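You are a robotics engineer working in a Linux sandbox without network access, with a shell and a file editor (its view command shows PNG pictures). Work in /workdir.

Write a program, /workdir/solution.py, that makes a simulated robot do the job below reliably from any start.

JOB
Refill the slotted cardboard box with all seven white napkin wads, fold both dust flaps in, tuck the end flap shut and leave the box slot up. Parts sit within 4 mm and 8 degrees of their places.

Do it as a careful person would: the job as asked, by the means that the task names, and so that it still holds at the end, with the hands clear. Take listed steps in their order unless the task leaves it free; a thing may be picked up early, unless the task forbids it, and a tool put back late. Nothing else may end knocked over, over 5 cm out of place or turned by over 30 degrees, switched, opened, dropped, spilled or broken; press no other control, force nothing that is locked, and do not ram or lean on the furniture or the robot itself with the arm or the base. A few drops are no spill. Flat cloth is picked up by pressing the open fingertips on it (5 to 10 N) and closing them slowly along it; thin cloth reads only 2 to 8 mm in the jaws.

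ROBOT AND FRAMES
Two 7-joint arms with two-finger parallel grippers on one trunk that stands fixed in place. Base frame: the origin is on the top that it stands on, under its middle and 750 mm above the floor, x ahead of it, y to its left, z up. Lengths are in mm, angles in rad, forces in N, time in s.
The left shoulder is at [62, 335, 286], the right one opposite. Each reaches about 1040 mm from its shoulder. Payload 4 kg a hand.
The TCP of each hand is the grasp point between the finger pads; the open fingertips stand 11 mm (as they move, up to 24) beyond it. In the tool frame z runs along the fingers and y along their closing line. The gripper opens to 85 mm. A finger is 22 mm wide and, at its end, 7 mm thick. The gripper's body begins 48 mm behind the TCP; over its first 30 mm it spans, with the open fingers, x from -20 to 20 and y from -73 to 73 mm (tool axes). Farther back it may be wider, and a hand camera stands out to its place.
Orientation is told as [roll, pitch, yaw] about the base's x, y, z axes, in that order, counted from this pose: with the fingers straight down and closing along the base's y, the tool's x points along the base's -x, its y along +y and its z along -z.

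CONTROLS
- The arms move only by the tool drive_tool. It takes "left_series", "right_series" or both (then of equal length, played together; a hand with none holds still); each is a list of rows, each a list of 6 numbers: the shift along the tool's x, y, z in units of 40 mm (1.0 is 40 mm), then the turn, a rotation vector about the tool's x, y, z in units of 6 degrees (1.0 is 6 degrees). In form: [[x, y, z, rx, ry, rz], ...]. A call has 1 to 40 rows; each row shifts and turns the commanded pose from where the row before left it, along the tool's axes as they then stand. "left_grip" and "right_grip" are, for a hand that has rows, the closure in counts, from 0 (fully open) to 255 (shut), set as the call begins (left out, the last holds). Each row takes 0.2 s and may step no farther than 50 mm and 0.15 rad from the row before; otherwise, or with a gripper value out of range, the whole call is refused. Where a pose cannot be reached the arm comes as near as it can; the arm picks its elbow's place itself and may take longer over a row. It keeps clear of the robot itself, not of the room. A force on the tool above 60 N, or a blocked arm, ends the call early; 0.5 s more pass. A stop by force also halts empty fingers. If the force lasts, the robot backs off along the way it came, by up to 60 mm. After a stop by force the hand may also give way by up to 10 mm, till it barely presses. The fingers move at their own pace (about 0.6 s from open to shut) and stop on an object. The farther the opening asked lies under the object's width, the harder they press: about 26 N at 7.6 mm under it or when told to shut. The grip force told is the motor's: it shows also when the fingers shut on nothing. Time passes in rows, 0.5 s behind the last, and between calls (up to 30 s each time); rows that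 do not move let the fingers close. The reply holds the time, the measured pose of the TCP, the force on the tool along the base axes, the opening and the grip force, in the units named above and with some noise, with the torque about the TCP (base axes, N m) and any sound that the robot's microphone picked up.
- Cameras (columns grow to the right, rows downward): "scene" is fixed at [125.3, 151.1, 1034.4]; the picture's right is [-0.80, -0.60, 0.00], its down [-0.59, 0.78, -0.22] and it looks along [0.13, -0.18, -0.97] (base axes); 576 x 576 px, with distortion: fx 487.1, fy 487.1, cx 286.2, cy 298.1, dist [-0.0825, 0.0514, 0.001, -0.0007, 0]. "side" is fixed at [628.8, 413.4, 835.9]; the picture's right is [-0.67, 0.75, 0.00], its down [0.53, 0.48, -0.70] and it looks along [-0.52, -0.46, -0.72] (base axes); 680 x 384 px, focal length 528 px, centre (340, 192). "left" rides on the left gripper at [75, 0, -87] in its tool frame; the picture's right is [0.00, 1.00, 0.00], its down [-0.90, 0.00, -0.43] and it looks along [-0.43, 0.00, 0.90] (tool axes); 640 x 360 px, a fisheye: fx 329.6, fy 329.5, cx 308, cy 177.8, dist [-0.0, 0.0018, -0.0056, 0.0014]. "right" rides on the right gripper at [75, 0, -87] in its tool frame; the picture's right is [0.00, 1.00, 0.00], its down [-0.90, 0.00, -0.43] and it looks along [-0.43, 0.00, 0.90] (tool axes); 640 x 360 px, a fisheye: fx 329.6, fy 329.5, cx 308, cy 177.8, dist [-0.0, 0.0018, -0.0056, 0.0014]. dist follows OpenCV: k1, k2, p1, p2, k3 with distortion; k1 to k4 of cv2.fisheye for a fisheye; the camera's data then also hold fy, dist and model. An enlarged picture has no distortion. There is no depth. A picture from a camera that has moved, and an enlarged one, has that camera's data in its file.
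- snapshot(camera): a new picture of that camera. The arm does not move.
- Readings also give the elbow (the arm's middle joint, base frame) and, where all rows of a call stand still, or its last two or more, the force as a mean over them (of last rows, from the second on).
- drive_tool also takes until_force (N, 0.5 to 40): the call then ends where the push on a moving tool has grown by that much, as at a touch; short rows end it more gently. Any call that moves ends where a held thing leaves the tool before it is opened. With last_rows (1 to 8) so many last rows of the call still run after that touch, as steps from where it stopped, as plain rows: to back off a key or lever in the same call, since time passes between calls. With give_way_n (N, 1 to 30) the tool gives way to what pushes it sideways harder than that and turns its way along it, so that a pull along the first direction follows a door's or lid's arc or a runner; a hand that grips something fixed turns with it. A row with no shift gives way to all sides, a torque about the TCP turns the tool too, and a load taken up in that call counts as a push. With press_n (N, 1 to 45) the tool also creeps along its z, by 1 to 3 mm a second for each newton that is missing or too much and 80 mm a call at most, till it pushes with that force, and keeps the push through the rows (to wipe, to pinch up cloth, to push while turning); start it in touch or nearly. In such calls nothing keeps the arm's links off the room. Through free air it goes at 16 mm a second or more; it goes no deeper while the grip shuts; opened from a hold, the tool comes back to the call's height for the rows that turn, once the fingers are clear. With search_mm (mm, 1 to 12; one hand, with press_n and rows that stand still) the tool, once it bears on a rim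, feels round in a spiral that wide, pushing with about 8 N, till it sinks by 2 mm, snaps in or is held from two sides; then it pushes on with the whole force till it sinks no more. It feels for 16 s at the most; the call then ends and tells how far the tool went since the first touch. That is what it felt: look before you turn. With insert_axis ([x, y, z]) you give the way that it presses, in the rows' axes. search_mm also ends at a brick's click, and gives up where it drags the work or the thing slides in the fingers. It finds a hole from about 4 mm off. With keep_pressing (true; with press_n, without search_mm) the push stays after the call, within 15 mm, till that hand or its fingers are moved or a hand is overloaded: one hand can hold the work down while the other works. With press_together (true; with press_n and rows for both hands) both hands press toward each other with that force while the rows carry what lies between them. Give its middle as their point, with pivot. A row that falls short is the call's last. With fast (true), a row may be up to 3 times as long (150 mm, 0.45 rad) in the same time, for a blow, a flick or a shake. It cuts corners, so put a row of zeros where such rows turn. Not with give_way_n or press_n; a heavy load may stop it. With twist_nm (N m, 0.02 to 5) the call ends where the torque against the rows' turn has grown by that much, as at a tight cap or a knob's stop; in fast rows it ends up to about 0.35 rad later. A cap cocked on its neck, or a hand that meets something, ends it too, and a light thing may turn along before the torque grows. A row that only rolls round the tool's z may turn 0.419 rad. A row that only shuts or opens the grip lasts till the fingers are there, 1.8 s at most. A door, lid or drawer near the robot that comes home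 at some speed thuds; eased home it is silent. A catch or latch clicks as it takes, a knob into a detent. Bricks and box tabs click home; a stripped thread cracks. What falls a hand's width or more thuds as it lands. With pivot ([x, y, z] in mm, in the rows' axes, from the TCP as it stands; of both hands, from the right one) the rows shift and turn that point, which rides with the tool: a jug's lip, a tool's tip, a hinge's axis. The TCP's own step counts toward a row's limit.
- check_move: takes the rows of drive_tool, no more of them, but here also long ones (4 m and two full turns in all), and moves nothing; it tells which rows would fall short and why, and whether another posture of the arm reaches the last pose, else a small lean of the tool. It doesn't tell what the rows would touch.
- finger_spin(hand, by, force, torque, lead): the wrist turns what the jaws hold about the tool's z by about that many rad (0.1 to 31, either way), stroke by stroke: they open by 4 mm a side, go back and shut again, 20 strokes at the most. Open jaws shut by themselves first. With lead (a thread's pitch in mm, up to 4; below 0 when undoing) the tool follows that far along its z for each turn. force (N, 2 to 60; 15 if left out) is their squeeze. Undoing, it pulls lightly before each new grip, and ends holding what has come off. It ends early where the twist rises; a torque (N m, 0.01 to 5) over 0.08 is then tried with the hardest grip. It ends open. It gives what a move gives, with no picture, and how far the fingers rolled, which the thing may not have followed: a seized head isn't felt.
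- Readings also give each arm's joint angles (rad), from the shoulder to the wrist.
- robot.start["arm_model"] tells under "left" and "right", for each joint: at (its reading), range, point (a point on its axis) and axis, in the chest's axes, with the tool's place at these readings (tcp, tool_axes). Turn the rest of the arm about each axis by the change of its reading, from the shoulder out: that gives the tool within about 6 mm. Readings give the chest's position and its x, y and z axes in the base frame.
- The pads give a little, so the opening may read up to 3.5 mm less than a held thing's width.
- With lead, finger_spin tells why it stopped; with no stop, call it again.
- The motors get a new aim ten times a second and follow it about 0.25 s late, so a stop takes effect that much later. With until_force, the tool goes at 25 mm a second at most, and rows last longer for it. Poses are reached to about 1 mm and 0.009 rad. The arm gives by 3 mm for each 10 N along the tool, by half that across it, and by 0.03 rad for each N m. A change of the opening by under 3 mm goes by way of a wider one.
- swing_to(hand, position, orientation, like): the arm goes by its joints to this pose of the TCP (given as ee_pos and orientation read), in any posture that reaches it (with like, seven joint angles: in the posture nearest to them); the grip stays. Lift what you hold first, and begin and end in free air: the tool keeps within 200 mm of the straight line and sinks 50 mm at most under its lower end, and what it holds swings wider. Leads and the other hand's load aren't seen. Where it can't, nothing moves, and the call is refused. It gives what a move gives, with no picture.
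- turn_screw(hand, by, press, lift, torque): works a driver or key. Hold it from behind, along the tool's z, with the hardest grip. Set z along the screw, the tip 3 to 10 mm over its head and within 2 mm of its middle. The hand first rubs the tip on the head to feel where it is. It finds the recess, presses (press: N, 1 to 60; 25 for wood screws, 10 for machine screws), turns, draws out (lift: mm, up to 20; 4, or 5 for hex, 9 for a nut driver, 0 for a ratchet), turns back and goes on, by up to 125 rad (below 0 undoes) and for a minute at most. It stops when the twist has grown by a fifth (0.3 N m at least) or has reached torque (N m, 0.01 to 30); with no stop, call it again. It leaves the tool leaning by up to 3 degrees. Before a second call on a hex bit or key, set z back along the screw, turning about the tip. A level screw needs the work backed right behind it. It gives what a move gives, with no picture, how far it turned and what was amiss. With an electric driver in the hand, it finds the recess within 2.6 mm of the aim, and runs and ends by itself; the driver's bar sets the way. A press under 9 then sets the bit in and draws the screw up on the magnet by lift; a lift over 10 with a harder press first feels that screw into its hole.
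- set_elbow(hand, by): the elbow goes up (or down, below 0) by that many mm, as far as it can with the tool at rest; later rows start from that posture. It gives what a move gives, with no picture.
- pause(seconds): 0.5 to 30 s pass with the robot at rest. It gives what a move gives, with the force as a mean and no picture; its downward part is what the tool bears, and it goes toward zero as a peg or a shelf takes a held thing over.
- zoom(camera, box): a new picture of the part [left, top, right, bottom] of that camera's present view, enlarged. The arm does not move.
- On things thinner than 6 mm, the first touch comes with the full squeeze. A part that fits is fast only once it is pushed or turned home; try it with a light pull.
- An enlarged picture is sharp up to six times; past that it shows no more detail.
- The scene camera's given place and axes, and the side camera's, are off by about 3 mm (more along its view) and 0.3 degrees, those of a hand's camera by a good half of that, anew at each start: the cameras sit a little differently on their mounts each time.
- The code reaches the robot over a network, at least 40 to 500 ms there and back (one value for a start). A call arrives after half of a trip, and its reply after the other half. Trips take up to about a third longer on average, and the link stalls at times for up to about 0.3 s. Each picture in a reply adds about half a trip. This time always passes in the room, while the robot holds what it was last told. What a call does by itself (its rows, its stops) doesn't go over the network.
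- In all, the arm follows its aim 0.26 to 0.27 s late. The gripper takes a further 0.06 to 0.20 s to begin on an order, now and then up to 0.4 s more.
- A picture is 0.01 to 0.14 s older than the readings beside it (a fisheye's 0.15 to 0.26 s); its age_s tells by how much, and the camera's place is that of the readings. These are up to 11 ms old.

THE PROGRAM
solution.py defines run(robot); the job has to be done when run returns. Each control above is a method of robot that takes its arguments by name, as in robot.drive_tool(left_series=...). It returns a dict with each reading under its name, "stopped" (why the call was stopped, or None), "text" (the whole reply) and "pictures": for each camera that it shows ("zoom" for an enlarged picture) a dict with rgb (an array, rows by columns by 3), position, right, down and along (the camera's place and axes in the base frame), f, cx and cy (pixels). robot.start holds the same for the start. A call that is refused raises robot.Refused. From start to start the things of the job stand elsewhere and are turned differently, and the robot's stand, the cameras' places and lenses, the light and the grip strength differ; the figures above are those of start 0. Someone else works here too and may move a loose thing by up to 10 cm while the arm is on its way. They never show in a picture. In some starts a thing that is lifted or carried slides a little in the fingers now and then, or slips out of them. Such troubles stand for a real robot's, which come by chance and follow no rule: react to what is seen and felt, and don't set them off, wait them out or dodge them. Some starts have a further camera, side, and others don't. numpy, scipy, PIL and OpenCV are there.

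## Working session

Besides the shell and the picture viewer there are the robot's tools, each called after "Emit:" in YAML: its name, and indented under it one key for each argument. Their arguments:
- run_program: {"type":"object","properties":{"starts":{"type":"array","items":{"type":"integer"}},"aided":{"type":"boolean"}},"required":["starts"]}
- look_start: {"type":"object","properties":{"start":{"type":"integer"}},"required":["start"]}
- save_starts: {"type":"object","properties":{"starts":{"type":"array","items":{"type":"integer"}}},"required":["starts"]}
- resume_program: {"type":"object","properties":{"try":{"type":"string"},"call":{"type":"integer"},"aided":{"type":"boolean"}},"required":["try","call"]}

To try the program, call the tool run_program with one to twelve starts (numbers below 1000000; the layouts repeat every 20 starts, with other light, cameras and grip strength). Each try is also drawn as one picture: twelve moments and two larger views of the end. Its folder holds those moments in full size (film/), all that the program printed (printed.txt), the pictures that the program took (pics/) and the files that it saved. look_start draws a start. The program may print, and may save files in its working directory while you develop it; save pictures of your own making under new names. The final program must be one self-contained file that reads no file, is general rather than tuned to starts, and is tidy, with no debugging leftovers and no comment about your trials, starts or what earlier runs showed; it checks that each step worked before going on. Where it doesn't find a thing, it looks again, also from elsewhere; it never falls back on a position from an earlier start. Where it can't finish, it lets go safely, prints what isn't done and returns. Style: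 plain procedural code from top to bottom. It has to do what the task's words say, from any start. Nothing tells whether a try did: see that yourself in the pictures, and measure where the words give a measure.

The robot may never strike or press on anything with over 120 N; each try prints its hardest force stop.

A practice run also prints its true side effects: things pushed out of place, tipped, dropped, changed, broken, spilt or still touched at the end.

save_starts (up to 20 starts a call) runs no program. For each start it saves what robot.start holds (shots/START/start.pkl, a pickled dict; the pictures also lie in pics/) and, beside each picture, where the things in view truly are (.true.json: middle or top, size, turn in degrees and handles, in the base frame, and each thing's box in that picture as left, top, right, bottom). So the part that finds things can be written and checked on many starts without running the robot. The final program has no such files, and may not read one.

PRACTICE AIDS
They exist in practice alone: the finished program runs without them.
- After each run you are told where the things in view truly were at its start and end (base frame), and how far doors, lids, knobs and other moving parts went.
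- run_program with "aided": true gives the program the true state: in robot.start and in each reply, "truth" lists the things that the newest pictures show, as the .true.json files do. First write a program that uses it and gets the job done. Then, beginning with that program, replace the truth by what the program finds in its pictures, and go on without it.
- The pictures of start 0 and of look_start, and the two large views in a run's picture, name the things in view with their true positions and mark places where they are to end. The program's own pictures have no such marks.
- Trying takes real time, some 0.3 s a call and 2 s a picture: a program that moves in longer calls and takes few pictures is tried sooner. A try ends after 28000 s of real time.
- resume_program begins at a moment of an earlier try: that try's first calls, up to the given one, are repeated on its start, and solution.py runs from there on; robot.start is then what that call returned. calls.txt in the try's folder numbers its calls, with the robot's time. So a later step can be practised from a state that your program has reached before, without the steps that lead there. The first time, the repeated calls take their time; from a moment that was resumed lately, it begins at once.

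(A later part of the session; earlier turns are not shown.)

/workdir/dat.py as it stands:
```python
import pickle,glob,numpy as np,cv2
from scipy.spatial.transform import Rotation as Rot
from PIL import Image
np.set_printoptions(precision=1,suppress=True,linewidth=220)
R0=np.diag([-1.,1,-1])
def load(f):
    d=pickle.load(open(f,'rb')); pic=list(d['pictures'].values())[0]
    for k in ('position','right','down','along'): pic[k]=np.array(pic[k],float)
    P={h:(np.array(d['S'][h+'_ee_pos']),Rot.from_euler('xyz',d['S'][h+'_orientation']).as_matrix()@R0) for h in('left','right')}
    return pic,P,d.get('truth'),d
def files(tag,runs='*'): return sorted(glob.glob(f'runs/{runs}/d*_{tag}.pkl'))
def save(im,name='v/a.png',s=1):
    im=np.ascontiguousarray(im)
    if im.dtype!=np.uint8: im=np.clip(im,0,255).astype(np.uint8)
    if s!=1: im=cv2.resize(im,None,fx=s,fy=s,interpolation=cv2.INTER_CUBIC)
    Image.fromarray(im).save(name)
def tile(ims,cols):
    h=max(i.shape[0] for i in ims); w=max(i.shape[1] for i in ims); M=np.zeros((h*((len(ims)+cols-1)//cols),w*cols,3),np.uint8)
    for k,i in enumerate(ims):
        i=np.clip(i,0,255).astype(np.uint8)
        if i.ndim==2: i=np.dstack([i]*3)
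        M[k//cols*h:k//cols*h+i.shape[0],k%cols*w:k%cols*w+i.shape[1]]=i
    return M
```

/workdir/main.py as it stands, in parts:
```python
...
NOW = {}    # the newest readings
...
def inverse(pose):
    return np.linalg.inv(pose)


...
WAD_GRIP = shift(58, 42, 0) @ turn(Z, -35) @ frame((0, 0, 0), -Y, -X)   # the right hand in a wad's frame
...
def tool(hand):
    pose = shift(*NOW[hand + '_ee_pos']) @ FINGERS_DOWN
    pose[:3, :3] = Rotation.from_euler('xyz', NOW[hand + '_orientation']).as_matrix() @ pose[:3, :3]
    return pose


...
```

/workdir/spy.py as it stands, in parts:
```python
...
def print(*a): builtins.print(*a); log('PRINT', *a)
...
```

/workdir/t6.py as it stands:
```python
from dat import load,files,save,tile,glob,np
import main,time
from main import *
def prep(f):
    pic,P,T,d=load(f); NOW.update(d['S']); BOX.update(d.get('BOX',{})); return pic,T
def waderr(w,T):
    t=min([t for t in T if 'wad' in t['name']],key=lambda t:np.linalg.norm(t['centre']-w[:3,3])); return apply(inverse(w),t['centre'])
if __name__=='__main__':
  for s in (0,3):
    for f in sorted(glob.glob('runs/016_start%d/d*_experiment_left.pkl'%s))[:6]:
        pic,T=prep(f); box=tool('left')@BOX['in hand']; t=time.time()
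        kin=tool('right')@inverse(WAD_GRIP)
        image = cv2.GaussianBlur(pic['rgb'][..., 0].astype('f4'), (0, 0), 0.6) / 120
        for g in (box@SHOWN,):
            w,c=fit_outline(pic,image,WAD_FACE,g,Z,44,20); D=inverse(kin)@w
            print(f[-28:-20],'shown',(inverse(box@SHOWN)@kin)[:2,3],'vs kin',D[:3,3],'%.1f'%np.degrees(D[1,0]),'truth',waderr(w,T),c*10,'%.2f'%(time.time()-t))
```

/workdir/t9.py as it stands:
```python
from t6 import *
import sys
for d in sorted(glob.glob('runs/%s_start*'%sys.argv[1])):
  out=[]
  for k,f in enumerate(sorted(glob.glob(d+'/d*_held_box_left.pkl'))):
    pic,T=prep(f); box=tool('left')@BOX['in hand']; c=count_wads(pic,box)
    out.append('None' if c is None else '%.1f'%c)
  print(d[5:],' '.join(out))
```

Emit:
run_program:
  starts: [7,8,10,11,12,13,14,15,16,17]
  aided: true

```text
start 7: the program ran to its end; ended at 381 s after 172 calls; force stops 0; side effects: none; picture: runs/018_start7/film.png
truly, at the start (base frame, mm): slotted cardboard box middle [230.0, 80.0, 41.0], turned 88.0 degrees; white napkin wad middle [457.0, -179.0, 61.0], turned 97.0 degrees; white napkin wad middle [416.0, -184.0, 61.0], turned 97.0 degrees; white napkin wad middle [374.0, -189.0, 61.0], turned 97.0 degrees; white napkin wad middle [332.0, -193.0, 61.0], turned 97.0 degrees; white napkin wad middle [291.0, -198.0, 61.0], turned 97.0 degrees; white napkin wad middle [249.0, -203.0, 61.0], turned 97.0 degrees; white napkin wad middle [207.0, -208.0, 61.0], turned 97.0 degrees; front dust flap middle [293.0, -28.0, 39.0], turned to 111.0 degrees (shut 0.0, open 120.0); wooden peg rack middle [332.0, -193.0, 28.0], turned 97.0 degrees; tuck tab middle [224.0, -78.0, 46.0], turned to 45.0 degrees (shut 0.0, open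 80.0); box end flap middle [226.0, -44.0, 20.0], turned to 61.4 degrees (shut 0.0, open 90.0); rear dust flap middle [159.0, -23.0, 39.0], turned to 111.1 degrees (shut 0.0, open 120.0)
truly, at the end (base frame, mm): slotted cardboard box middle [231.0, 81.0, 41.0], turned 88.0 degrees; white napkin wad middle [238.0, 94.0, 6.0], turned -92.0 degrees; white napkin wad middle [239.0, 94.0, 15.0], turned -92.0 degrees; white napkin wad middle [223.0, 94.0, 23.0], turned -92.0 degrees; white napkin wad middle [234.0, 94.0, 31.0], turned -92.0 degrees; white napkin wad middle [239.0, 94.0, 40.0], turned -92.0 degrees; white napkin wad middle [240.0, 94.0, 48.0], turned -92.0 degrees; white napkin wad middle [227.0, 94.0, 57.0], turned -92.0 degrees; tuck tab middle [228.0, -1.0, 79.0], turned to 3.1 degrees (shut 0.0, open 80.0); box end flap middle [228.0, -9.0, 42.0], turned to -0.0 degrees (shut 0.0, open 90.0); front dust flap middle [271.0, -9.0, 39.0], turned to 1.5 degrees (shut 0.0, open 120.0); rear dust flap middle [184.0, -6.0, 39.0], turned to 1.5 degrees (shut 0.0, open 120.0); artificial rose bunch middle [-107.0, 195.0, 129.0], turned 90.0 degrees; wooden peg rack middle [333.0, -193.0, 28.0], turned 98.0 degrees; flower pot middle [-128.0, 172.0, 40.0], turned 102.0 degrees
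truly, parts that move: front dust flap turns from 0 (shut) to 120 (open) degrees: 111 at the start, -2.8 to 111 on the way, 1.5 at the end; tuck tab turns from 0 (shut) to 80 (open) degrees: 45 at the start, -24.8 to 45 on the way, 3.1 at the end; box end flap turns from 0 (shut) to 90 (open) degrees: 61.4 at the start, -0 to 75.1 on the way, -0 at the end; rear dust flap turns from 0 (shut) to 120 (open) degrees: 111.1 at the start, -3.1 to 111.1 on the way, 1.5 at the end

start 8: the program ran to its end; ended at 372 s after 167 calls; force stops 0; side effects: none; picture: runs/018_start8/film.png
truly, at the start (base frame, mm): slotted cardboard box middle [180.0, 80.0, 41.0], turned 88.0 degrees; white napkin wad middle [401.0, -240.0, 61.0], turned 80.0 degrees; white napkin wad middle [360.0, -233.0, 61.0], turned 80.0 degrees; white napkin wad middle [318.0, -226.0, 61.0], turned 80.0 degrees; white napkin wad middle [277.0, -219.0, 61.0], turned 80.0 degrees; white napkin wad middle [236.0, -212.0, 61.0], turned 80.0 degrees; white napkin wad middle [194.0, -205.0, 61.0], turned 80.0 degrees; white napkin wad middle [153.0, -198.0, 61.0], turned 80.0 degrees; wooden peg rack middle [277.0, -219.0, 28.0], turned 80.0 degrees; front dust flap middle [243.0, -28.0, 39.0], turned to 111.0 degrees (shut 0.0, open 120.0)
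truly, at the end (base frame, mm): slotted cardboard box middle [178.0, 76.0, 41.0], turned 88.0 degrees; white napkin wad middle [171.0, 89.0, 6.0], turned -92.0 degrees; white napkin wad middle [186.0, 89.0, 15.0], turned -92.0 degrees; white napkin wad middle [183.0, 89.0, 23.0], turned -92.0 degrees; white napkin wad middle [179.0, 89.0, 31.0], turned -92.0 degrees; white napkin wad middle [183.0, 89.0, 40.0], turned -92.0 degrees; white napkin wad middle [187.0, 89.0, 48.0], turned -92.0 degrees; white napkin wad middle [183.0, 89.0, 57.0], turned -92.0 degrees; tuck tab middle [176.0, -6.0, 79.0], turned to 3.1 degrees (shut 0.0, open 80.0); front dust flap middle [219.0, -13.0, 39.0], turned to 1.5 degrees (shut 0.0, open 120.0); box end flap middle [175.0, -14.0, 42.0], turned to -0.0 degrees (shut 0.0, open 90.0); rear dust flap middle [132.0, -10.0, 39.0], turned to 1.5 degrees (shut 0.0, open 120.0); artificial rose bunch middle [-157.0, 195.0, 129.0], turned 90.0 degrees; wooden peg rack middle [289.0, -221.0, 28.0], turned 81.0 degrees; flower pot middle [-178.0, 172.0, 40.0], turned 102.0 degrees
truly, parts that move: front dust flap turns from 0 (shut) to 120 (open) degrees: 111 at the start, -0.1 to 111 on the way, 1.5 at the end; rear dust flap turns from 0 (shut) to 120 (open) degrees: 111.1 at the start, 0.4 to 111.1 on the way, 1.5 at the end; box end flap turns from 0 (shut) to 90 (open) degrees: 61.4 at the start, -0 to 75 on the way, -0 at the end; tuck tab turns from 0 (shut) to 80 (open) degrees: 45 at the start, -22.3 to 45 on the way, 3.1 at the end

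start 10: the program ran to its end; ended at 393 s after 157 calls; force stops 0; side effects: none; picture: runs/018_start10/film.png
truly, at the start (base frame, mm): slotted cardboard box middle [180.0, 80.0, 41.0], turned 88.0 degrees; white napkin wad middle [400.0, -278.0, 61.0], turned 78.0 degrees; white napkin wad middle [359.0, -269.0, 61.0], turned 78.0 degrees; white napkin wad middle [318.0, -261.0, 61.0], turned 78.0 degrees; white napkin wad middle [277.0, -252.0, 61.0], turned 78.0 degrees; white napkin wad middle [236.0, -244.0, 61.0], turned 78.0 degrees; white napkin wad middle [195.0, -235.0, 61.0], turned 78.0 degrees; white napkin wad middle [154.0, -227.0, 61.0], turned 78.0 degrees; front dust flap middle [243.0, -28.0, 39.0], turned to 111.0 degrees (shut 0.0, open 120.0); wooden peg rack middle [277.0, -252.0, 28.0], turned 78.0 degrees
truly, at the end (base frame, mm): slotted cardboard box middle [180.0, 81.0, 41.0], turned 88.0 degrees; white napkin wad middle [186.0, 93.0, 6.0], turned -92.0 degrees; white napkin wad middle [189.0, 93.0, 15.0], turned -92.0 degrees; white napkin wad middle [188.0, 93.0, 23.0], turned -92.0 degrees; white napkin wad middle [185.0, 93.0, 31.0], turned -92.0 degrees; white napkin wad middle [187.0, 93.0, 40.0], turned -92.0 degrees; white napkin wad middle [187.0, 93.0, 48.0], turned -92.0 degrees; white napkin wad middle [187.0, 93.0, 57.0], turned -92.0 degrees; tuck tab middle [177.0, -2.0, 79.0], turned to 3.1 degrees (shut 0.0, open 80.0); box end flap middle [177.0, -10.0, 42.0], turned to -0.0 degrees (shut 0.0, open 90.0); front dust flap middle [220.0, -9.0, 39.0], turned to 1.5 degrees (shut 0.0, open 120.0); rear dust flap middle [133.0, -6.0, 39.0], turned to 1.5 degrees (shut 0.0, open 120.0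); artificial rose bunch middle [-157.0, 195.0, 129.0], turned 90.0 degrees; wooden peg rack middle [286.0, -254.0, 28.0], turned 79.0 degrees; flower pot middle [-178.0, 172.0, 40.0], turned 102.0 degrees
truly, parts that move: front dust flap turns from 0 (shut) to 120 (open) degrees: 111 at the start, 1.1 to 111 on the way, 1.5 at the end; rear dust flap turns from 0 (shut) to 120 (open) degrees: 111.1 at the start, 1.5 to 111.1 on the way, 1.5 at the end; box end flap turns from 0 (shut) to 90 (open) degrees: 61.4 at the start, -0 to 75 on the way, -0 at the end; tuck tab turns from 0 (shut) to 80 (open) degrees: 45 at the start, -28 to 45 on the way, 3.1 at the end

start 11: the program ran to its end; ended at 357 s after 157 calls; force stops 0; side effects: none; picture: runs/018_start11/film.png
truly, at the start (base frame, mm): slotted cardboard box middle [180.0, 81.0, 41.0], turned 88.0 degrees; white napkin wad middle [397.0, -166.0, 61.0], turned 87.0 degrees; white napkin wad middle [355.0, -164.0, 61.0], turned 87.0 degrees; white napkin wad middle [313.0, -161.0, 61.0], turned 87.0 degrees; white napkin wad middle [271.0, -159.0, 61.0], turned 87.0 degrees; white napkin wad middle [229.0, -156.0, 61.0], turned 87.0 degrees; white napkin wad middle [187.0, -154.0, 61.0], turned 87.0 degrees; white napkin wad middle [145.0, -153.0, 61.0], turned 87.0 degrees; front dust flap middle [244.0, -27.0, 39.0], turned to 111.5 degrees (shut 0.0, open 120.0)
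truly, at the end (base frame, mm): slotted cardboard box middle [179.0, 81.0, 41.0], turned 88.0 degrees; white napkin wad middle [184.0, 93.0, 6.0], turned -92.0 degrees; white napkin wad middle [188.0, 93.0, 15.0], turned -92.0 degrees; white napkin wad middle [175.0, 94.0, 23.0], turned -92.0 degrees; white napkin wad middle [188.0, 93.0, 31.0], turned -92.0 degrees; white napkin wad middle [187.0, 93.0, 40.0], turned -92.0 degrees; white napkin wad middle [179.0, 94.0, 48.0], turned -92.0 degrees; white napkin wad middle [188.0, 93.0, 57.0], turned -92.0 degrees; tuck tab middle [176.0, -1.0, 79.0], turned to 2.9 degrees (shut 0.0, open 80.0); box end flap middle [176.0, -10.0, 42.0], turned to 0.2 degrees (shut 0.0, open 90.0); front dust flap middle [220.0, -9.0, 39.0], turned to 1.6 degrees (shut 0.0, open 120.0); rear dust flap middle [133.0, -6.0, 39.0], turned to 1.6 degrees (shut 0.0, open 120.0); wooden peg rack middle [266.0, -158.0, 28.0], turned 88.0 degrees; artificial rose bunch middle [-157.0, 195.0, 129.0], turned 90.0 degrees; flower pot middle [-178.0, 172.0, 40.0], turned 102.0 degrees
truly, parts that move: front dust flap turns from 0 (shut) to 120 (open) degrees: 111.5 at the start, 0.7 to 111.6 on the way, 1.6 at the end; rear dust flap turns from 0 (shut) to 120 (open) degrees: 111.5 at the start, 1.2 to 111.6 on the way, 1.6 at the end; box end flap turns from 0 (shut) to 90 (open) degrees: 60.7 at the start, 0.2 to 75.1 on the way, 0.2 at the end; tuck tab turns from 0 (shut) to 80 (open) degrees: 42.2 at the start, -26.6 to 44.9 on the way, 2.9 at the end

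start 12: the program ran to its end; ended at 58 s after 44 calls; force stops 0; side effects: none; picture: runs/018_start12/film.png
truly, at the start (base frame, mm): slotted cardboard box middle [230.0, 30.0, 41.0], turned 88.0 degrees; white napkin wad middle [444.0, -230.0, 61.0], turned 108.0 degrees; white napkin wad middle [404.0, -243.0, 61.0], turned 108.0 degrees; white napkin wad middle [364.0, -256.0, 61.0], turned 108.0 degrees; white napkin wad middle [324.0, -269.0, 61.0], turned 108.0 degrees; white napkin wad middle [284.0, -282.0, 61.0], turned 108.0 degrees; white napkin wad middle [244.0, -295.0, 61.0], turned 108.0 degrees; white napkin wad middle [204.0, -307.0, 61.0], turned 108.0 degrees; wooden peg rack middle [324.0, -269.0, 28.0], turned 108.0 degrees; front dust flap middle [294.0, -78.0, 39.0], turned to 111.0 degrees (shut 0.0, open 120.0); tuck tab middle [224.0, -128.0, 46.0], turned to 45.0 degrees (shut 0.0, open 80.0); box end flap middle [226.0, -94.0, 20.0], turned to 61.4 degrees (shut 0.0, open 90.0)
truly, at the end (base frame, mm): slotted cardboard box middle [231.0, 30.0, 41.0], turned 88.0 degrees; white napkin wad middle [444.0, -230.0, 61.0], turned 108.0 degrees; white napkin wad middle [404.0, -243.0, 61.0], turned 108.0 degrees; white napkin wad middle [364.0, -256.0, 61.0], turned 108.0 degrees; white napkin wad middle [324.0, -269.0, 61.0], turned 108.0 degrees; white napkin wad middle [284.0, -282.0, 61.0], turned 108.0 degrees; white napkin wad middle [244.0, -295.0, 61.0], turned 108.0 degrees; white napkin wad middle [204.0, -307.0, 61.0], turned 108.0 degrees; front dust flap middle [294.0, -78.0, 39.0], turned to 110.6 degrees (shut 0.0, open 120.0); rear dust flap middle [160.0, -72.0, 39.0], turned to 110.6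 degrees (shut 0.0, open 120.0); box end flap middle [226.0, -94.0, 20.0], turned to 62.0 degrees (shut 0.0, open 90.0); tuck tab middle [225.0, -129.0, 45.0], turned to 45.0 degrees (shut 0.0, open 80.0); artificial rose bunch middle [-106.0, 145.0, 129.0], turned 90.0 degrees; wooden peg rack middle [324.0, -269.0, 28.0], turned 108.0 degrees; flower pot middle [-128.0, 122.0, 40.0], turned 102.0 degrees
truly, parts that move: front dust flap turns from 0 (shut) to 120 (open) degrees: 111 at the start, 110.6 to 111 on the way, 110.6 at the end; tuck tab turns from 0 (shut) to 80 (open) degrees: 45 at the start, 45 to 45 on the way, 45 at the end; box end flap turns from 0 (shut) to 90 (open) degrees: 61.4 at the start, 61.4 to 62 on the way, 62 at the end; rear dust flap turns from 0 (shut) to 120 (open) degrees: 111.1 at the start, 110.6 to 111.1 on the way, 110.6 at the end

start 13: the program ran to its end; ended at 49 s after 25 calls; force stops 1, the hardest at 73 N; side effects: napkin box is still touched; wad is still touched; wad is still touched; picture: runs/018_start13/film.png
truly, at the start (base frame, mm): slotted cardboard box middle [180.0, 80.0, 41.0], turned 88.0 degrees; white napkin wad middle [390.0, -168.0, 61.0], turned 88.0 degrees; white napkin wad middle [348.0, -167.0, 61.0], turned 88.0 degrees; white napkin wad middle [306.0, -166.0, 61.0], turned 88.0 degrees; white napkin wad middle [264.0, -164.0, 61.0], turned 88.0 degrees; white napkin wad middle [222.0, -163.0, 61.0], turned 88.0 degrees; white napkin wad middle [181.0, -161.0, 61.0], turned 88.0 degrees; white napkin wad middle [139.0, -160.0, 61.0], turned 88.0 degrees; wooden peg rack middle [264.0, -164.0, 28.0], turned 88.0 degrees; front dust flap middle [243.0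, -28.0, 39.0], turned to 111.0 degrees (shut 0.0, open 120.0)
truly, at the end (base frame, mm): slotted cardboard box middle [182.0, 122.0, 67.0], turned 88.0 degrees; white napkin wad middle [178.0, -119.0, 168.0], turned -93.0 degrees; white napkin wad middle [351.0, -167.0, 61.0], turned 88.0 degrees; white napkin wad middle [309.0, -166.0, 61.0], turned 88.0 degrees; white napkin wad middle [267.0, -166.0, 61.0], turned 88.0 degrees; white napkin wad middle [225.0, -163.0, 61.0], turned 88.0 degrees; white napkin wad middle [183.0, -162.0, 61.0], turned 88.0 degrees; white napkin wad middle [141.0, -160.0, 61.0], turned 88.0 degrees; wooden peg rack middle [267.0, -164.0, 28.0], turned 88.0 degrees; tuck tab middle [175.0, -38.0, 69.0], turned to 45.1 degrees (shut 0.0, open 80.0); rear dust flap middle [111.0, 19.0, 65.0], turned to 109.4 degrees (shut 0.0, open 120.0); front dust flap middle [245.0, 14.0, 65.0], turned to 109.4 degrees (shut 0.0, open 120.0); box end flap middle [177.0, -3.0, 45.0], turned to 63.1 degrees (shut 0.0, open 90.0); artificial rose bunch middle [-157.0, 195.0, 129.0], turned 90.0 degrees; flower pot middle [-178.0, 172.0, 40.0], turned 102.0 degrees
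truly, parts that move: front dust flap turns from 0 (shut) to 120 (open) degrees: 111 at the start, 109.4 to 111 on the way, 109.4 at the end; rear dust flap turns from 0 (shut) to 120 (open) degrees: 111.1 at the start, 109.4 to 111.1 on the way, 109.4 at the end; box end flap turns from 0 (shut) to 90 (open) degrees: 61.4 at the start, 61.4 to 63.1 on the way, 63.1 at the end; tuck tab turns from 0 (shut) to 80 (open) degrees: 45 at the start, 45 to 45.1 on the way, 45.1 at the end

start 14: the program ran to its end; ended at 370 s after 157 calls; force stops 0; side effects: none; picture: runs/018_start14/film.png
truly, at the start (base frame, mm): slotted cardboard box middle [230.0, 30.0, 41.0], turned 88.0 degrees; white napkin wad middle [439.0, -238.0, 61.0], turned 101.0 degrees; white napkin wad middle [398.0, -246.0, 61.0], turned 101.0 degrees; white napkin wad middle [357.0, -254.0, 61.0], turned 101.0 degrees; white napkin wad middle [315.0, -261.0, 61.0], turned 101.0 degrees; white napkin wad middle [274.0, -269.0, 61.0], turned 101.0 degrees; white napkin wad middle [233.0, -277.0, 61.0], turned 101.0 degrees; white napkin wad middle [191.0, -285.0, 61.0], turned 101.0 degrees; front dust flap middle [293.0, -78.0, 39.0], turned to 111.0 degrees (shut 0.0, open 120.0); tuck tab middle [224.0, -129.0, 46.0], turned to 45.0 degrees (shut 0.0, open 80.0); box end flap middle [225.0, -94.0, 20.0], turned to 61.4 degrees (shut 0.0, open 90.0)
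truly, at the end (base frame, mm): slotted cardboard box middle [230.0, 33.0, 41.0], turned 88.0 degrees; white napkin wad middle [227.0, 46.0, 6.0], turned -92.0 degrees; white napkin wad middle [236.0, 45.0, 15.0], turned -92.0 degrees; white napkin wad middle [224.0, 46.0, 23.0], turned -92.0 degrees; white napkin wad middle [238.0, 45.0, 31.0], turned -92.0 degrees; white napkin wad middle [237.0, 45.0, 40.0], turned -92.0 degrees; white napkin wad middle [232.0, 46.0, 48.0], turned -92.0 degrees; white napkin wad middle [235.0, 45.0, 57.0], turned -92.0 degrees; tuck tab middle [227.0, -49.0, 79.0], turned to 3.1 degrees (shut 0.0, open 80.0); box end flap middle [226.0, -58.0, 42.0], turned to -0.0 degrees (shut 0.0, open 90.0); front dust flap middle [270.0, -57.0, 39.0], turned to 1.5 degrees (shut 0.0, open 120.0); rear dust flap middle [183.0, -54.0, 39.0], turned to 1.5 degrees (shut 0.0, open 120.0); artificial rose bunch middle [-106.0, 145.0, 129.0], turned 90.0 degrees; wooden peg rack middle [326.0, -260.0, 28.0], turned 102.0 degrees; flower pot middle [-128.0, 122.0, 40.0], turned 102.0 degrees
truly, parts that move: front dust flap turns from 0 (shut) to 120 (open) degrees: 111 at the start, 1 to 111 on the way, 1.5 at the end; tuck tab turns from 0 (shut) to 80 (open) degrees: 45 at the start, -27.5 to 45 on the way, 3.1 at the end; box end flap turns from 0 (shut) to 90 (open) degrees: 61.4 at the start, -0 to 74.9 on the way, -0 at the end; rear dust flap turns from 0 (shut) to 120 (open) degrees: 111.1 at the start, -3.7 to 111.1 on the way, 1.5 at the end

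start 15: the program ran to its end; ended at 204 s after 98 calls; force stops 0; side effects: napkin box is still touched; wad is still touched; picture: runs/018_start15/film.png
truly, at the start (base frame, mm): slotted cardboard box middle [180.0, 80.0, 41.0], turned 88.0 degrees; white napkin wad middle [400.0, -298.0, 61.0], turned 70.0 degrees; white napkin wad middle [361.0, -283.0, 61.0], turned 70.0 degrees; white napkin wad middle [322.0, -269.0, 61.0], turned 70.0 degrees; white napkin wad middle [282.0, -254.0, 61.0], turned 70.0 degrees; white napkin wad middle [243.0, -240.0, 61.0], turned 70.0 degrees; white napkin wad middle [203.0, -225.0, 61.0], turned 70.0 degrees; white napkin wad middle [164.0, -211.0, 61.0], turned 70.0 degrees; wooden peg rack middle [282.0, -254.0, 28.0], turned 70.0 degrees; front dust flap middle [243.0, -28.0, 39.0], turned to 111.0 degrees (shut 0.0, open 120.0); tuck tab middle [174.0, -78.0, 46.0], turned to 45.0 degrees (shut 0.0, open 80.0)
truly, at the end (base frame, mm): slotted cardboard box middle [284.0, 226.0, 103.0], turned 53.0 degrees; white napkin wad middle [277.0, 208.0, 71.0], turned -127.0 degrees; white napkin wad middle [284.0, 211.0, 76.0], turned -127.0 degrees; white napkin wad middle [284.0, 219.0, 82.0], turned -127.0 degrees; white napkin wad middle [292.0, 222.0, 87.0], turned -127.0 degrees; white napkin wad middle [222.0, 222.0, 240.0], turned -70.0 degrees; white napkin wad middle [206.0, -227.0, 61.0], turned 70.0 degrees; white napkin wad middle [166.0, -212.0, 61.0], turned 70.0 degrees; tuck tab middle [222.0, 145.0, 228.0], turned to 44.9 degrees (shut 0.0, open 80.0); front dust flap middle [295.0, 132.0, 184.0], turned to 107.2 degrees (shut 0.0, open 120.0); box end flap middle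 [225.0, 148.0, 185.0], turned to 65.0 degrees (shut 0.0, open 90.0); rear dust flap middle [190.0, 211.0, 183.0], turned to 107.2 degrees (shut 0.0, open 120.0)
truly, parts that move: front dust flap turns from 0 (shut) to 120 (open) degrees: 111 at the start, 107.2 to 111 on the way, 107.2 at the end; tuck tab turns from 0 (shut) to 80 (open) degrees: 45 at the start, 44.9 to 45 on the way, 44.9 at the end; rear dust flap turns from 0 (shut) to 120 (open) degrees: 111.1 at the start, 107.2 to 111.1 on the way, 107.2 at the end; box end flap turns from 0 (shut) to 90 (open) degrees: 61.4 at the start, 61.4 to 65 on the way, 65 at the end

start 16: the program ran to its end; ended at 41 s after 23 calls; force stops 0; side effects: wad is still touched; picture: runs/018_start16/film.png
truly, at the start (base frame, mm): slotted cardboard box middle [180.0, 80.0, 41.0], turned 88.0 degrees; white napkin wad middle [406.0, -270.0, 61.0], turned 75.0 degrees; white napkin wad middle [366.0, -259.0, 61.0], turned 75.0 degrees; white napkin wad middle [325.0, -248.0, 61.0], turned 75.0 degrees; white napkin wad middle [285.0, -237.0, 61.0], turned 75.0 degrees; white napkin wad middle [244.0, -226.0, 61.0], turned 75.0 degrees; white napkin wad middle [204.0, -215.0, 61.0], turned 75.0 degrees; white napkin wad middle [163.0, -204.0, 61.0], turned 75.0 degrees; front dust flap middle [243.0, -28.0, 39.0], turned to 111.0 degrees (shut 0.0, open 120.0); wooden peg rack middle [285.0, -237.0, 28.0], turned 75.0 degrees; tuck tab middle [174.0, -78.0, 46.0], turned to 45.0 degrees (shut 0.0, open 80.0); box end flap middle [176.0, -44.0, 20.0], turned to 61.4 degrees (shut 0.0, open 90.0)
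truly, at the end (base frame, mm): slotted cardboard box middle [215.0, 154.0, 41.0], turned 77.0 degrees; white napkin wad middle [406.0, -269.0, 190.0], turned 75.0 degrees; white napkin wad middle [366.0, -259.0, 61.0], turned 75.0 degrees; white napkin wad middle [326.0, -248.0, 61.0], turned 75.0 degrees; white napkin wad middle [286.0, -237.0, 61.0], turned 75.0 degrees; white napkin wad middle [245.0, -226.0, 61.0], turned 75.0 degrees; white napkin wad middle [205.0, -215.0, 61.0], turned 75.0 degrees; white napkin wad middle [165.0, -204.0, 61.0], turned 75.0 degrees; front dust flap middle [255.0, 36.0, 39.0], turned to 104.7 degrees (shut 0.0, open 120.0); wooden peg rack middle [286.0, -237.0, 28.0], turned 75.0 degrees; rear dust flap middle [128.0, 65.0, 39.0], turned to 104.7 degrees (shut 0.0, open 120.0); box end flap middle [187.0, 31.0, 16.0], turned to 67.4 degrees (shut 0.0, open 90.0); tuck tab middle [179.0, -5.0, 38.0], turned to 45.0 degrees (shut 0.0, open 80.0)
truly, parts that move: front dust flap turns from 0 (shut) to 120 (open) degrees: 111 at the start, 104.7 to 111 on the way, 104.7 at the end; tuck tab turns from 0 (shut) to 80 (open) degrees: 45 at the start, 45 to 45 on the way, 45 at the end; box end flap turns from 0 (shut) to 90 (open) degrees: 61.4 at the start, 61.4 to 67.4 on the way, 67.4 at the end; rear dust flap turns from 0 (shut) to 120 (open) degrees: 111.1 at the start, 104.7 to 111.1 on the way, 104.7 at the end

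start 17: the program ran to its end; ended at 377 s after 155 calls; force stops 0; side effects: none; picture: runs/018_start17/film.png
truly, at the start (base frame, mm): slotted cardboard box middle [180.0, 80.0, 41.0], turned 88.0 degrees; white napkin wad middle [405.0, -258.0, 61.0], turned 74.0 degrees; white napkin wad middle [365.0, -246.0, 61.0], turned 74.0 degrees; white napkin wad middle [324.0, -234.0, 61.0], turned 74.0 degrees; white napkin wad middle [284.0, -222.0, 61.0], turned 74.0 degrees; white napkin wad middle [244.0, -210.0, 61.0], turned 74.0 degrees; white napkin wad middle [203.0, -198.0, 61.0], turned 74.0 degrees; white napkin wad middle [163.0, -187.0, 61.0], turned 74.0 degrees; wooden peg rack middle [284.0, -222.0, 28.0], turned 74.0 degrees; front dust flap middle [243.0, -28.0, 39.0], turned to 111.0 degrees (shut 0.0, open 120.0); tuck tab middle [174.0, -78.0, 46.0], turned to 45.0 degrees (shut 0.0, open 80.0)
truly, at the end (base frame, mm): slotted cardboard box middle [182.0, 85.0, 41.0], turned 88.0 degrees; white napkin wad middle [191.0, 98.0, 6.0], turned -92.0 degrees; white napkin wad middle [188.0, 98.0, 15.0], turned -92.0 degrees; white napkin wad middle [176.0, 99.0, 23.0], turned -92.0 degrees; white napkin wad middle [189.0, 98.0, 31.0], turned -92.0 degrees; white napkin wad middle [190.0, 98.0, 40.0], turned -92.0 degrees; white napkin wad middle [181.0, 98.0, 48.0], turned -92.0 degrees; white napkin wad middle [190.0, 98.0, 57.0], turned -92.0 degrees; tuck tab middle [179.0, 3.0, 79.0], turned to 3.1 degrees (shut 0.0, open 80.0); box end flap middle [178.0, -5.0, 42.0], turned to -0.0 degrees (shut 0.0, open 90.0); front dust flap middle [222.0, -4.0, 39.0], turned to 1.5 degrees (shut 0.0, open 120.0);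 rear dust flap middle [135.0, -1.0, 39.0], turned to 1.5 degrees (shut 0.0, open 120.0); artificial rose bunch middle [-157.0, 195.0, 129.0], turned 90.0 degrees; wooden peg rack middle [289.0, -223.0, 28.0], turned 74.0 degrees; flower pot middle [-178.0, 172.0, 40.0], turned 102.0 degrees
truly, parts that move: front dust flap turns from 0 (shut) to 120 (open) degrees: 111 at the start, 1.5 to 111 on the way, 1.5 at the end; tuck tab turns from 0 (shut) to 80 (open) degrees: 45 at the start, -23.9 to 45 on the way, 3.1 at the end; rear dust flap turns from 0 (shut) to 120 (open) degrees: 111.1 at the start, 1.5 to 111.1 on the way, 1.5 at the end; box end flap turns from 0 (shut) to 90 (open) degrees: 61.4 at the start, -0 to 75 on the way, -0 at the end
```

```bash
cd /workdir; for s in 12 13 15 16; do echo "== $s"; cut -c1-330 runs/018_start$s/log.txt | grep -v '^ *File\|\^^^' | head -30; done
```

```text
== 12
  9 #8 grip_box l [236.  96.  98.] F [ 0.3  0.1 -1. ] gap 70.2  stopped in row 11 (left hand): the force on the tool changed by as much as was asked; the commanded pose now l 
 21 #18 grip_box l [236.  94.  97.] F [-0.3 -0.6 -0.5] gap 70.2  stopped in row 12 (left hand): the force on the tool changed by as much as was asked; the commanded pose now l 
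 34 #28 grip_box l [239.  94.  98.] F [-0.5  0.4  3. ] gap 70.2  stopped in row 12 (left hand): the force on the tool changed by as much as was asked; the commanded pose now l 
 47 #38 grip_box l [238.  94.  97.] F [-0.5  0.8  2.2] gap 70.2  stopped in row 11 (left hand): the force on the tool changed by as much as was asked; the commanded pose now l 
 54 ceback (most recent call last):
    try: (globals().get('experiment') or _run)(_Spy(robot))
    raise_box(robot)
    grip_box(robot)
    raise Trouble('the box could not be gripped')
<run_path>.Trouble: the box could not be gripped

 54 [([444.0, -230.0, 61.0], 108.0, 90), ([404.0, -243.0, 61.0], 108.0, 90), ([364.0, -256.0, 61.0], 108.0, 90), ([324.0, -269.0, 61.0], 108.0, 90), ([284.0, -282.0, 61.0], 108.0, 90), ([244.0, -295.0, 61.0], 108.0, 90), ([204.0, -307.0, 61.0], 108.0, 90), ([231.0, 30.0, 41.0], 88.0, 0)]
 54 END bo 62 fr 111 re 111 tu 45
== 13
 12 #11 raise_box l [183. 187. 115.] F [-0.1 -0.8 -1.1] gap 47.9 [-0.2  0.6 -1.5  2.5  0.9  0.8  1.2]  left hand out of reach, approached as far as the arm can: row 4 (row 4: joint 4 at its end (1 is at the should
 29 #15 measure_wad [ 393. -168.] err [ 0.3  0.  -3. ] yaw -0.2 [ 7.6 11.3  6.9  5.5  7.3  5.3]
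 38 #21 put_wad_in r [ 217. -179.  172.] F [0.4 0.2 3.1] gap 8.6 [-0.8  2.1 -1.8  1.9 -2.6 -1.5  2.8] stopped in row 31 (right hand): the force on the tool passed its limit at 73 N (the readings are from after th stops so far: 1, the hardest at 73 N
    put_wad_in(robot)
    must_move(robot, 'right', [between, box @ shift(150, 0, 15) @ SHOWN @ grip], rest=0)
    raise Trouble(f'the {hand} arm was held up')
<run_path>.Trouble: the right arm was held up

 46 #22 run r [ 216. -179.  172.] F [0.2 0.  5.2] gap 8.6 [-0.8  2.1 -1.8  1.9 -2.6 -1.5  2.8]  stops so far: 1, the hardest at 73 N
 46 [([178.0, -119.0, 168.0], -93.0, 4), ([351.0, -167.0, 61.0], 88.0, 90), ([309.0, -166.0, 61.0], 88.0, 90), ([267.0, -166.0, 61.0], 88.0, 90), ([225.0, -163.0, 61.0], 88.0, 90), ([183.0, -162.0, 61.0], 88.0, 90), ([141.0, -160.0, 61.0], 88.0, 90), ([182.0, 122.0, 67.0], 88.0, 0)]
 46 END bo 63 fr 109 re 109 tu 45
== 15
192 #88 measure_held_wad None 100010010603000
195 #90 measure_held_wad None 200000010602000
197 #92 measure_held_wad None 000000001000000
200 #94 measure_held_wad None 200010010602000
200 recent call last):
    try: (globals().get('experiment') or _run)(_Spy(robot))
    put_wad_in(robot)
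    grip = check_grip(robot, box, grip)
    raise Trouble('the wad in the hand was not seen')
<run_path>.Trouble: the wad in the hand was not seen

200 [([277.0, 208.0, 71.0], -127.0, 50), ([284.0, 211.0, 76.0], -127.0, 50), ([284.0, 219.0, 82.0], -127.0, 50), ([292.0, 222.0, 87.0], -127.0, 50), ([222.0, 222.0, 240.0], -70.0, 50), ([206.0, -227.0, 61.0], 70.0, 90), ([166.0, -212.0, 61.0], 70.0, 90), ([284.0, 226.0, 103.0], 53.0, 50)]
200 END bo 65 fr 107 re 107 tu 45
== 16
 12 #11 raise_box l [303. 263. 120.] F [-0.5  0.2  0.8] gap 0.1  stopped in row 13 (left hand): the held thing left the tool; the commanded pose is now the measured one 
 38  File "solution.py", line 683, in run
    try: (globals().get('experiment') or _run)(_Spy(robot))
    put_wad_in(robot)
    between = box @ entering(120) @ grip
              ~~~~^~~~~~~~~~~~~~~
ValueError: matmul: Input operand 0 does not have enough dimensions (has 0, gufunc core with signature (n?,k),(k,m?)->(n?,m?) requires 1)

 38 [([406.0, -269.0, 190.0], 75.0, 90), ([366.0, -259.0, 61.0], 75.0, 90), ([326.0, -248.0, 61.0], 75.0, 90), ([286.0, -237.0, 61.0], 75.0, 90), ([245.0, -226.0, 61.0], 75.0, 90), ([205.0, -215.0, 61.0], 75.0, 90), ([165.0, -204.0, 61.0], 75.0, 90), ([215.0, 154.0, 41.0], 77.0, 0)]
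 38 END bo 67 fr 105 re 105 tu 45
```

```bash
cd /workdir && for s in 7 8 10 11 14 17; do echo "== $s"; cut -c1-200 runs/018_start$s/log.txt | grep -v 'fold_dust_flaps\|END'; done; python3 t9.py 018
```

```text
== 7
 58 #29 set_fingers r [276. 148. 248.] F [-0.6 -0.8  0. ] gap 20.3   heard: thud
147 #69 take_wad r [ 324. -138.  232.] F [0.8 0.4 1.1] gap 0.1  stopped in row 10 (right hand): the held thing left the tool; the commanded pose is now the measured one 
345 #158 track_box moved [0. 0. 0.] [ 0. -0. -0.] c [-0.1  0.8  0.1] hinge [0.6 1.2 0.3] gap 47.9 30.2 bo 44 fr 16 re 16 tu 45
351 #161 tuck_end_flap r [253. 187. 213.] F [1.2 0.5 3.7] gap 21.0   
361 #163 tuck_end_flap r [260. 196. 212.] F [-0.4  0.1  3.5] gap 20.3   heard: thud
369 #166 tuck_end_flap None bo -0 fr 2 re 2 tu 3
== 8
 50 #24 measure_held_wad off [7.8 3.2] -0.0 err [-7.1 -4.1  0.4] yaw -0.2 467764202020202
 52 #26 measure_held_wad off [-0.  -0.4] -0.2 err [-6.5 -3.4  0. ] yaw 0.2 578764212020202
 88 #42 measure_held_wad off [7. 4.] -0.0 err [-6.7 -4.5 -0.4] yaw 0.1 367764203030202
 90 #44 measure_held_wad off [-0.8 -0.5] -0.0 err [-6.1 -3.7  0.5] yaw 0.3 578765233020102
126 #60 measure_held_wad off [6.7 5.1] -0.5 err [-6.6 -4.3  0.3] yaw -0.2 467764202020202
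128 #62 measure_held_wad off [-0.3 -0. ] -0.0 err [-5.8 -3.4  0.2] yaw 0.2 478764112030202
164 #78 measure_held_wad off [6.2 2.8] -0.2 err [-6.  -3.8 -0. ] yaw 0.4 467764202020102
200 #94 measure_held_wad off [7.2 3.6] -0.2 err [-6.9 -4.8 -0.1] yaw 0.4 367764203020102
202 #96 measure_held_wad off [-0.2 -0.2] -0.0 err [-6.2 -3.3  0.3] yaw 0.2 578754112020201
239 #112 measure_held_wad off [7.2 4.6] -0.2 err [-7.3 -4.2  0.3] yaw 0.1 467764202020101
241 #114 measure_held_wad off [-0.5 -0.4] -0.2 err [-6.8 -3.7  0.5] yaw 0.2 478764132010101
261 #121 measure_wad [ 163. -202.] err [ 0.5  0.  -2.5] yaw -0.2 [ 6.6 10.6  6.1  4.6  9.   6.7]
278 #130 measure_held_wad off [8.5 4.6] -0.5 err [-7.  -4.8 -0.3] yaw 0.5 467754202020101
281 #132 measure_held_wad off [-0.8 -0.5] -0.0 err [-7.  -3.6  0.1] yaw 0.5 368865203020201
336 #153 track_box moved [0.3 0.  0.4] [ 0.  -0.2 -0. ] c [ 0.  -2.8 -0.9] hinge [ 0.7 -2.9  0. ] gap 48.0 37.5 bo 44 fr 16 re 16 tu 45
342 #156 tuck_end_flap r [253. 186. 212.] F [1.7 1.6 3.6] gap 20.6   
351 #158 tuck_end_flap r [261. 195. 211.] F [-0.3  0.6  2.5] gap 20.6   heard: thud
359 #161 tuck_end_flap None bo -0 fr 2 re 2 tu 3
365 #163 track_box moved [ 0.2  1.9 -1.4] [ 0.9 -0.3 -0.2] c [-0.5 -4.4  1.8] hinge [-0.4 -4.7  1. ] gap 47.2 34.0 bo -0 fr 2 re 2 tu 3
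== 10
 55 #26 measure_held_wad off [5.5 0.6] -0.2 err [-5.3 -1.   0.1] yaw -0.7 357643102010101
173 #74 measure_held_wad off [4.7 1.7] 0.2 err [-5.2 -1.8  0.1] yaw -0.4 367653102020101
214 #90 measure_held_wad off [2.5 1.3] 0.0 err [-5.4 -1.4  0.4] yaw -0.1 367653102020101
254 #106 measure_held_wad off [6.  1.7] -0.0 err [-5.2 -1.8 -0.2] yaw 0.1 356653102020101
295 #122 measure_held_wad off [4.  2.4] 0.2 err [-5.2 -1.8  0.3] yaw -0.2 357643002020101
353 #143 track_box moved [ 0.  -0.   0.1] [-0. -0. -0.] c [-0.1  2.5 -0.3] hinge [-0.2  2.6  0. ] gap 48.0 42.3 bo 45 fr 17 re 17 tu 45
370 #148 tuck_end_flap r [259. 196. 212.] F [-0.5 -0.4  2.8] gap 20.0   heard: thud
379 #151 tuck_end_flap None bo -0 fr 2 re 2 tu 3
== 11
320 #143 track_box moved [ 0.2 -0.1  0.1] [ 0.  -0.1 -0.1] c [0.3 0.1 0.9] hinge [0.4 0.6 1.7] gap 47.9 42.0 bo 44 fr 16 re 16 tu 45
334 #147 tuck_end_flap r [255. 191. 217.] F [0.1 0.2 1.1] gap 20.4  stopped in row 5 (right hand): the held thing left the tool; the commanded pose is now the measured one 
336 #148 tuck_end_flap r [258. 195. 212.] F [ 0.  -1.7  2.8] gap 19.9   heard: thud
344 #151 tuck_end_flap None bo 0 fr 2 re 2 tu 3
350 #153 track_box moved [ 0.3  1.9 -0.7] [ 0.8 -0.3 -0.2] c [ 0.1 -0.5  2.1] hinge [-0.1 -1.3  1.4] gap 47.3 37.9 bo 0 fr 2 re 2 tu 3
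== 14
270 #120 measure_held_wad off [  4.9 -19.2] 7.7 err [2.  2.  0.3] yaw 0.8 015565403030300
333 #143 track_box moved [-0.3 -0.2 -0.3] [-0.2  0.2  0.1] c [0.9 0.9 0.9] hinge [1.5 1.9 1. ] gap 48.0 31.6 bo 45 fr 17 re 17 tu 45
349 #148 tuck_end_flap r [259. 196. 211.] F [ 0.1 -1.9  4.2] gap 19.7   heard: thud
356 #151 tuck_end_flap None bo -0 fr 2 re 2 tu 3
== 17
339 #141 track_box moved [-0.2  0.2  0.2] [ 0.  -0.   0.1] c [ 0.4 -2.  -0.5] hinge [ 1.1 -1.6 -0.3] gap 48.2 33.5 bo 44 fr 16 re 16 tu 45
345 #144 tuck_end_flap r [254. 186. 212.] F [-0.3  0.6  4. ] gap 20.7   
355 #146 tuck_end_flap r [259. 196. 211.] F [-0.6 -1.   2.8] gap 19.5   heard: thud
364 #149 tuck_end_flap None bo -0 fr 2 re 2 tu 3
369 #152 set_box_down l [185. 150.  93.] F [ 0.2  0.7 -2.1] gap 48.2  stopped in row 8 (left hand): the force on the tool changed by as much as was asked; the commanded pose now li 
018_start10 None 1.2 2.2 3.4 4.5 5.5 6.6 7.7 7.7 7.6
018_start11 None 1.5 2.5 3.6 4.7 5.7 6.7 7.7 7.7 7.7
018_start12 
018_start13 None
018_start14 None 1.0 2.1 3.2 4.2 5.3 6.3 7.3 7.3 7.4
018_start15 None 1.5 2.5 3.6 4.6
018_start16 
018_start17 None 0.6 1.7 2.8 3.8 4.9 5.9 7.0 7.0 7.1
018_start7 None 1.1 2.1 3.2 4.3 5.3 6.4 7.4 7.4 7.5
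018_start8 None 1.6 2.7 3.8 4.8 5.9 6.9 7.9 8.0 7.9
```

```bash
cd /workdir && cat > t10.py <<'E'
from t6 import *
ims=[]
fs=sorted(glob.glob('runs/018_start15/d*.pkl'))[-8:]
for f in fs:
    pic,T=prep(f); kin=tool('right')@inverse(WAD_GRIP)
    t=min([t for t in T if 'wad' in t['name']],key=lambda t:np.linalg.norm(t['centre']-kin[:3,3]))
    print(f[-28:],waderr(kin,T),t['yaw'],t['tilt'],NOW['right_finger_gap'],NOW['right_grasp_force'])
    ims.append(pic['rgb'][:360])
print(t)
save(tile([ims[i] for i in (1,3,6,7)],2))
E
python3 t10.py
```

```text
art15/d084_held_box_left.pkl [ 33.9 -45.8   0.5] 71.0 90 8.4 21.7
t15/d088_check_grip_left.pkl [ 33.4 -45.5   0.4] -70.0 50 8.4 22.3
t15/d090_check_grip_left.pkl [ 33.9 -45.   -0.4] -70.0 50 8.4 21.4
t15/d092_check_grip_left.pkl [ 34.1 -45.    0.6] -70.0 50 8.4 21.7
t15/d094_check_grip_left.pkl [ 33.7 -45.4   0.8] -70.0 50 8.4 21.8
18_start15/d096_run_left.pkl [ 33.7 -45.4   0.8] -70.0 50 8.4 21.8
8_start15/d097_run_right.pkl [ 33.7 -45.4   0.8] -70.0 50 8.4 21.8
8_start15/d098_run_scene.pkl [ 33.7 -45.4   0.8] -70.0 50 8.4 21.8
{'name': 'white napkin wad', 'centre': [222.0, 222.0, 240.0], 'size': [148.0, 106.0, 8.0], 'yaw': -70.0, 'tilt': 50, 'foot_top_z': [168.0, 312.0]}
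```

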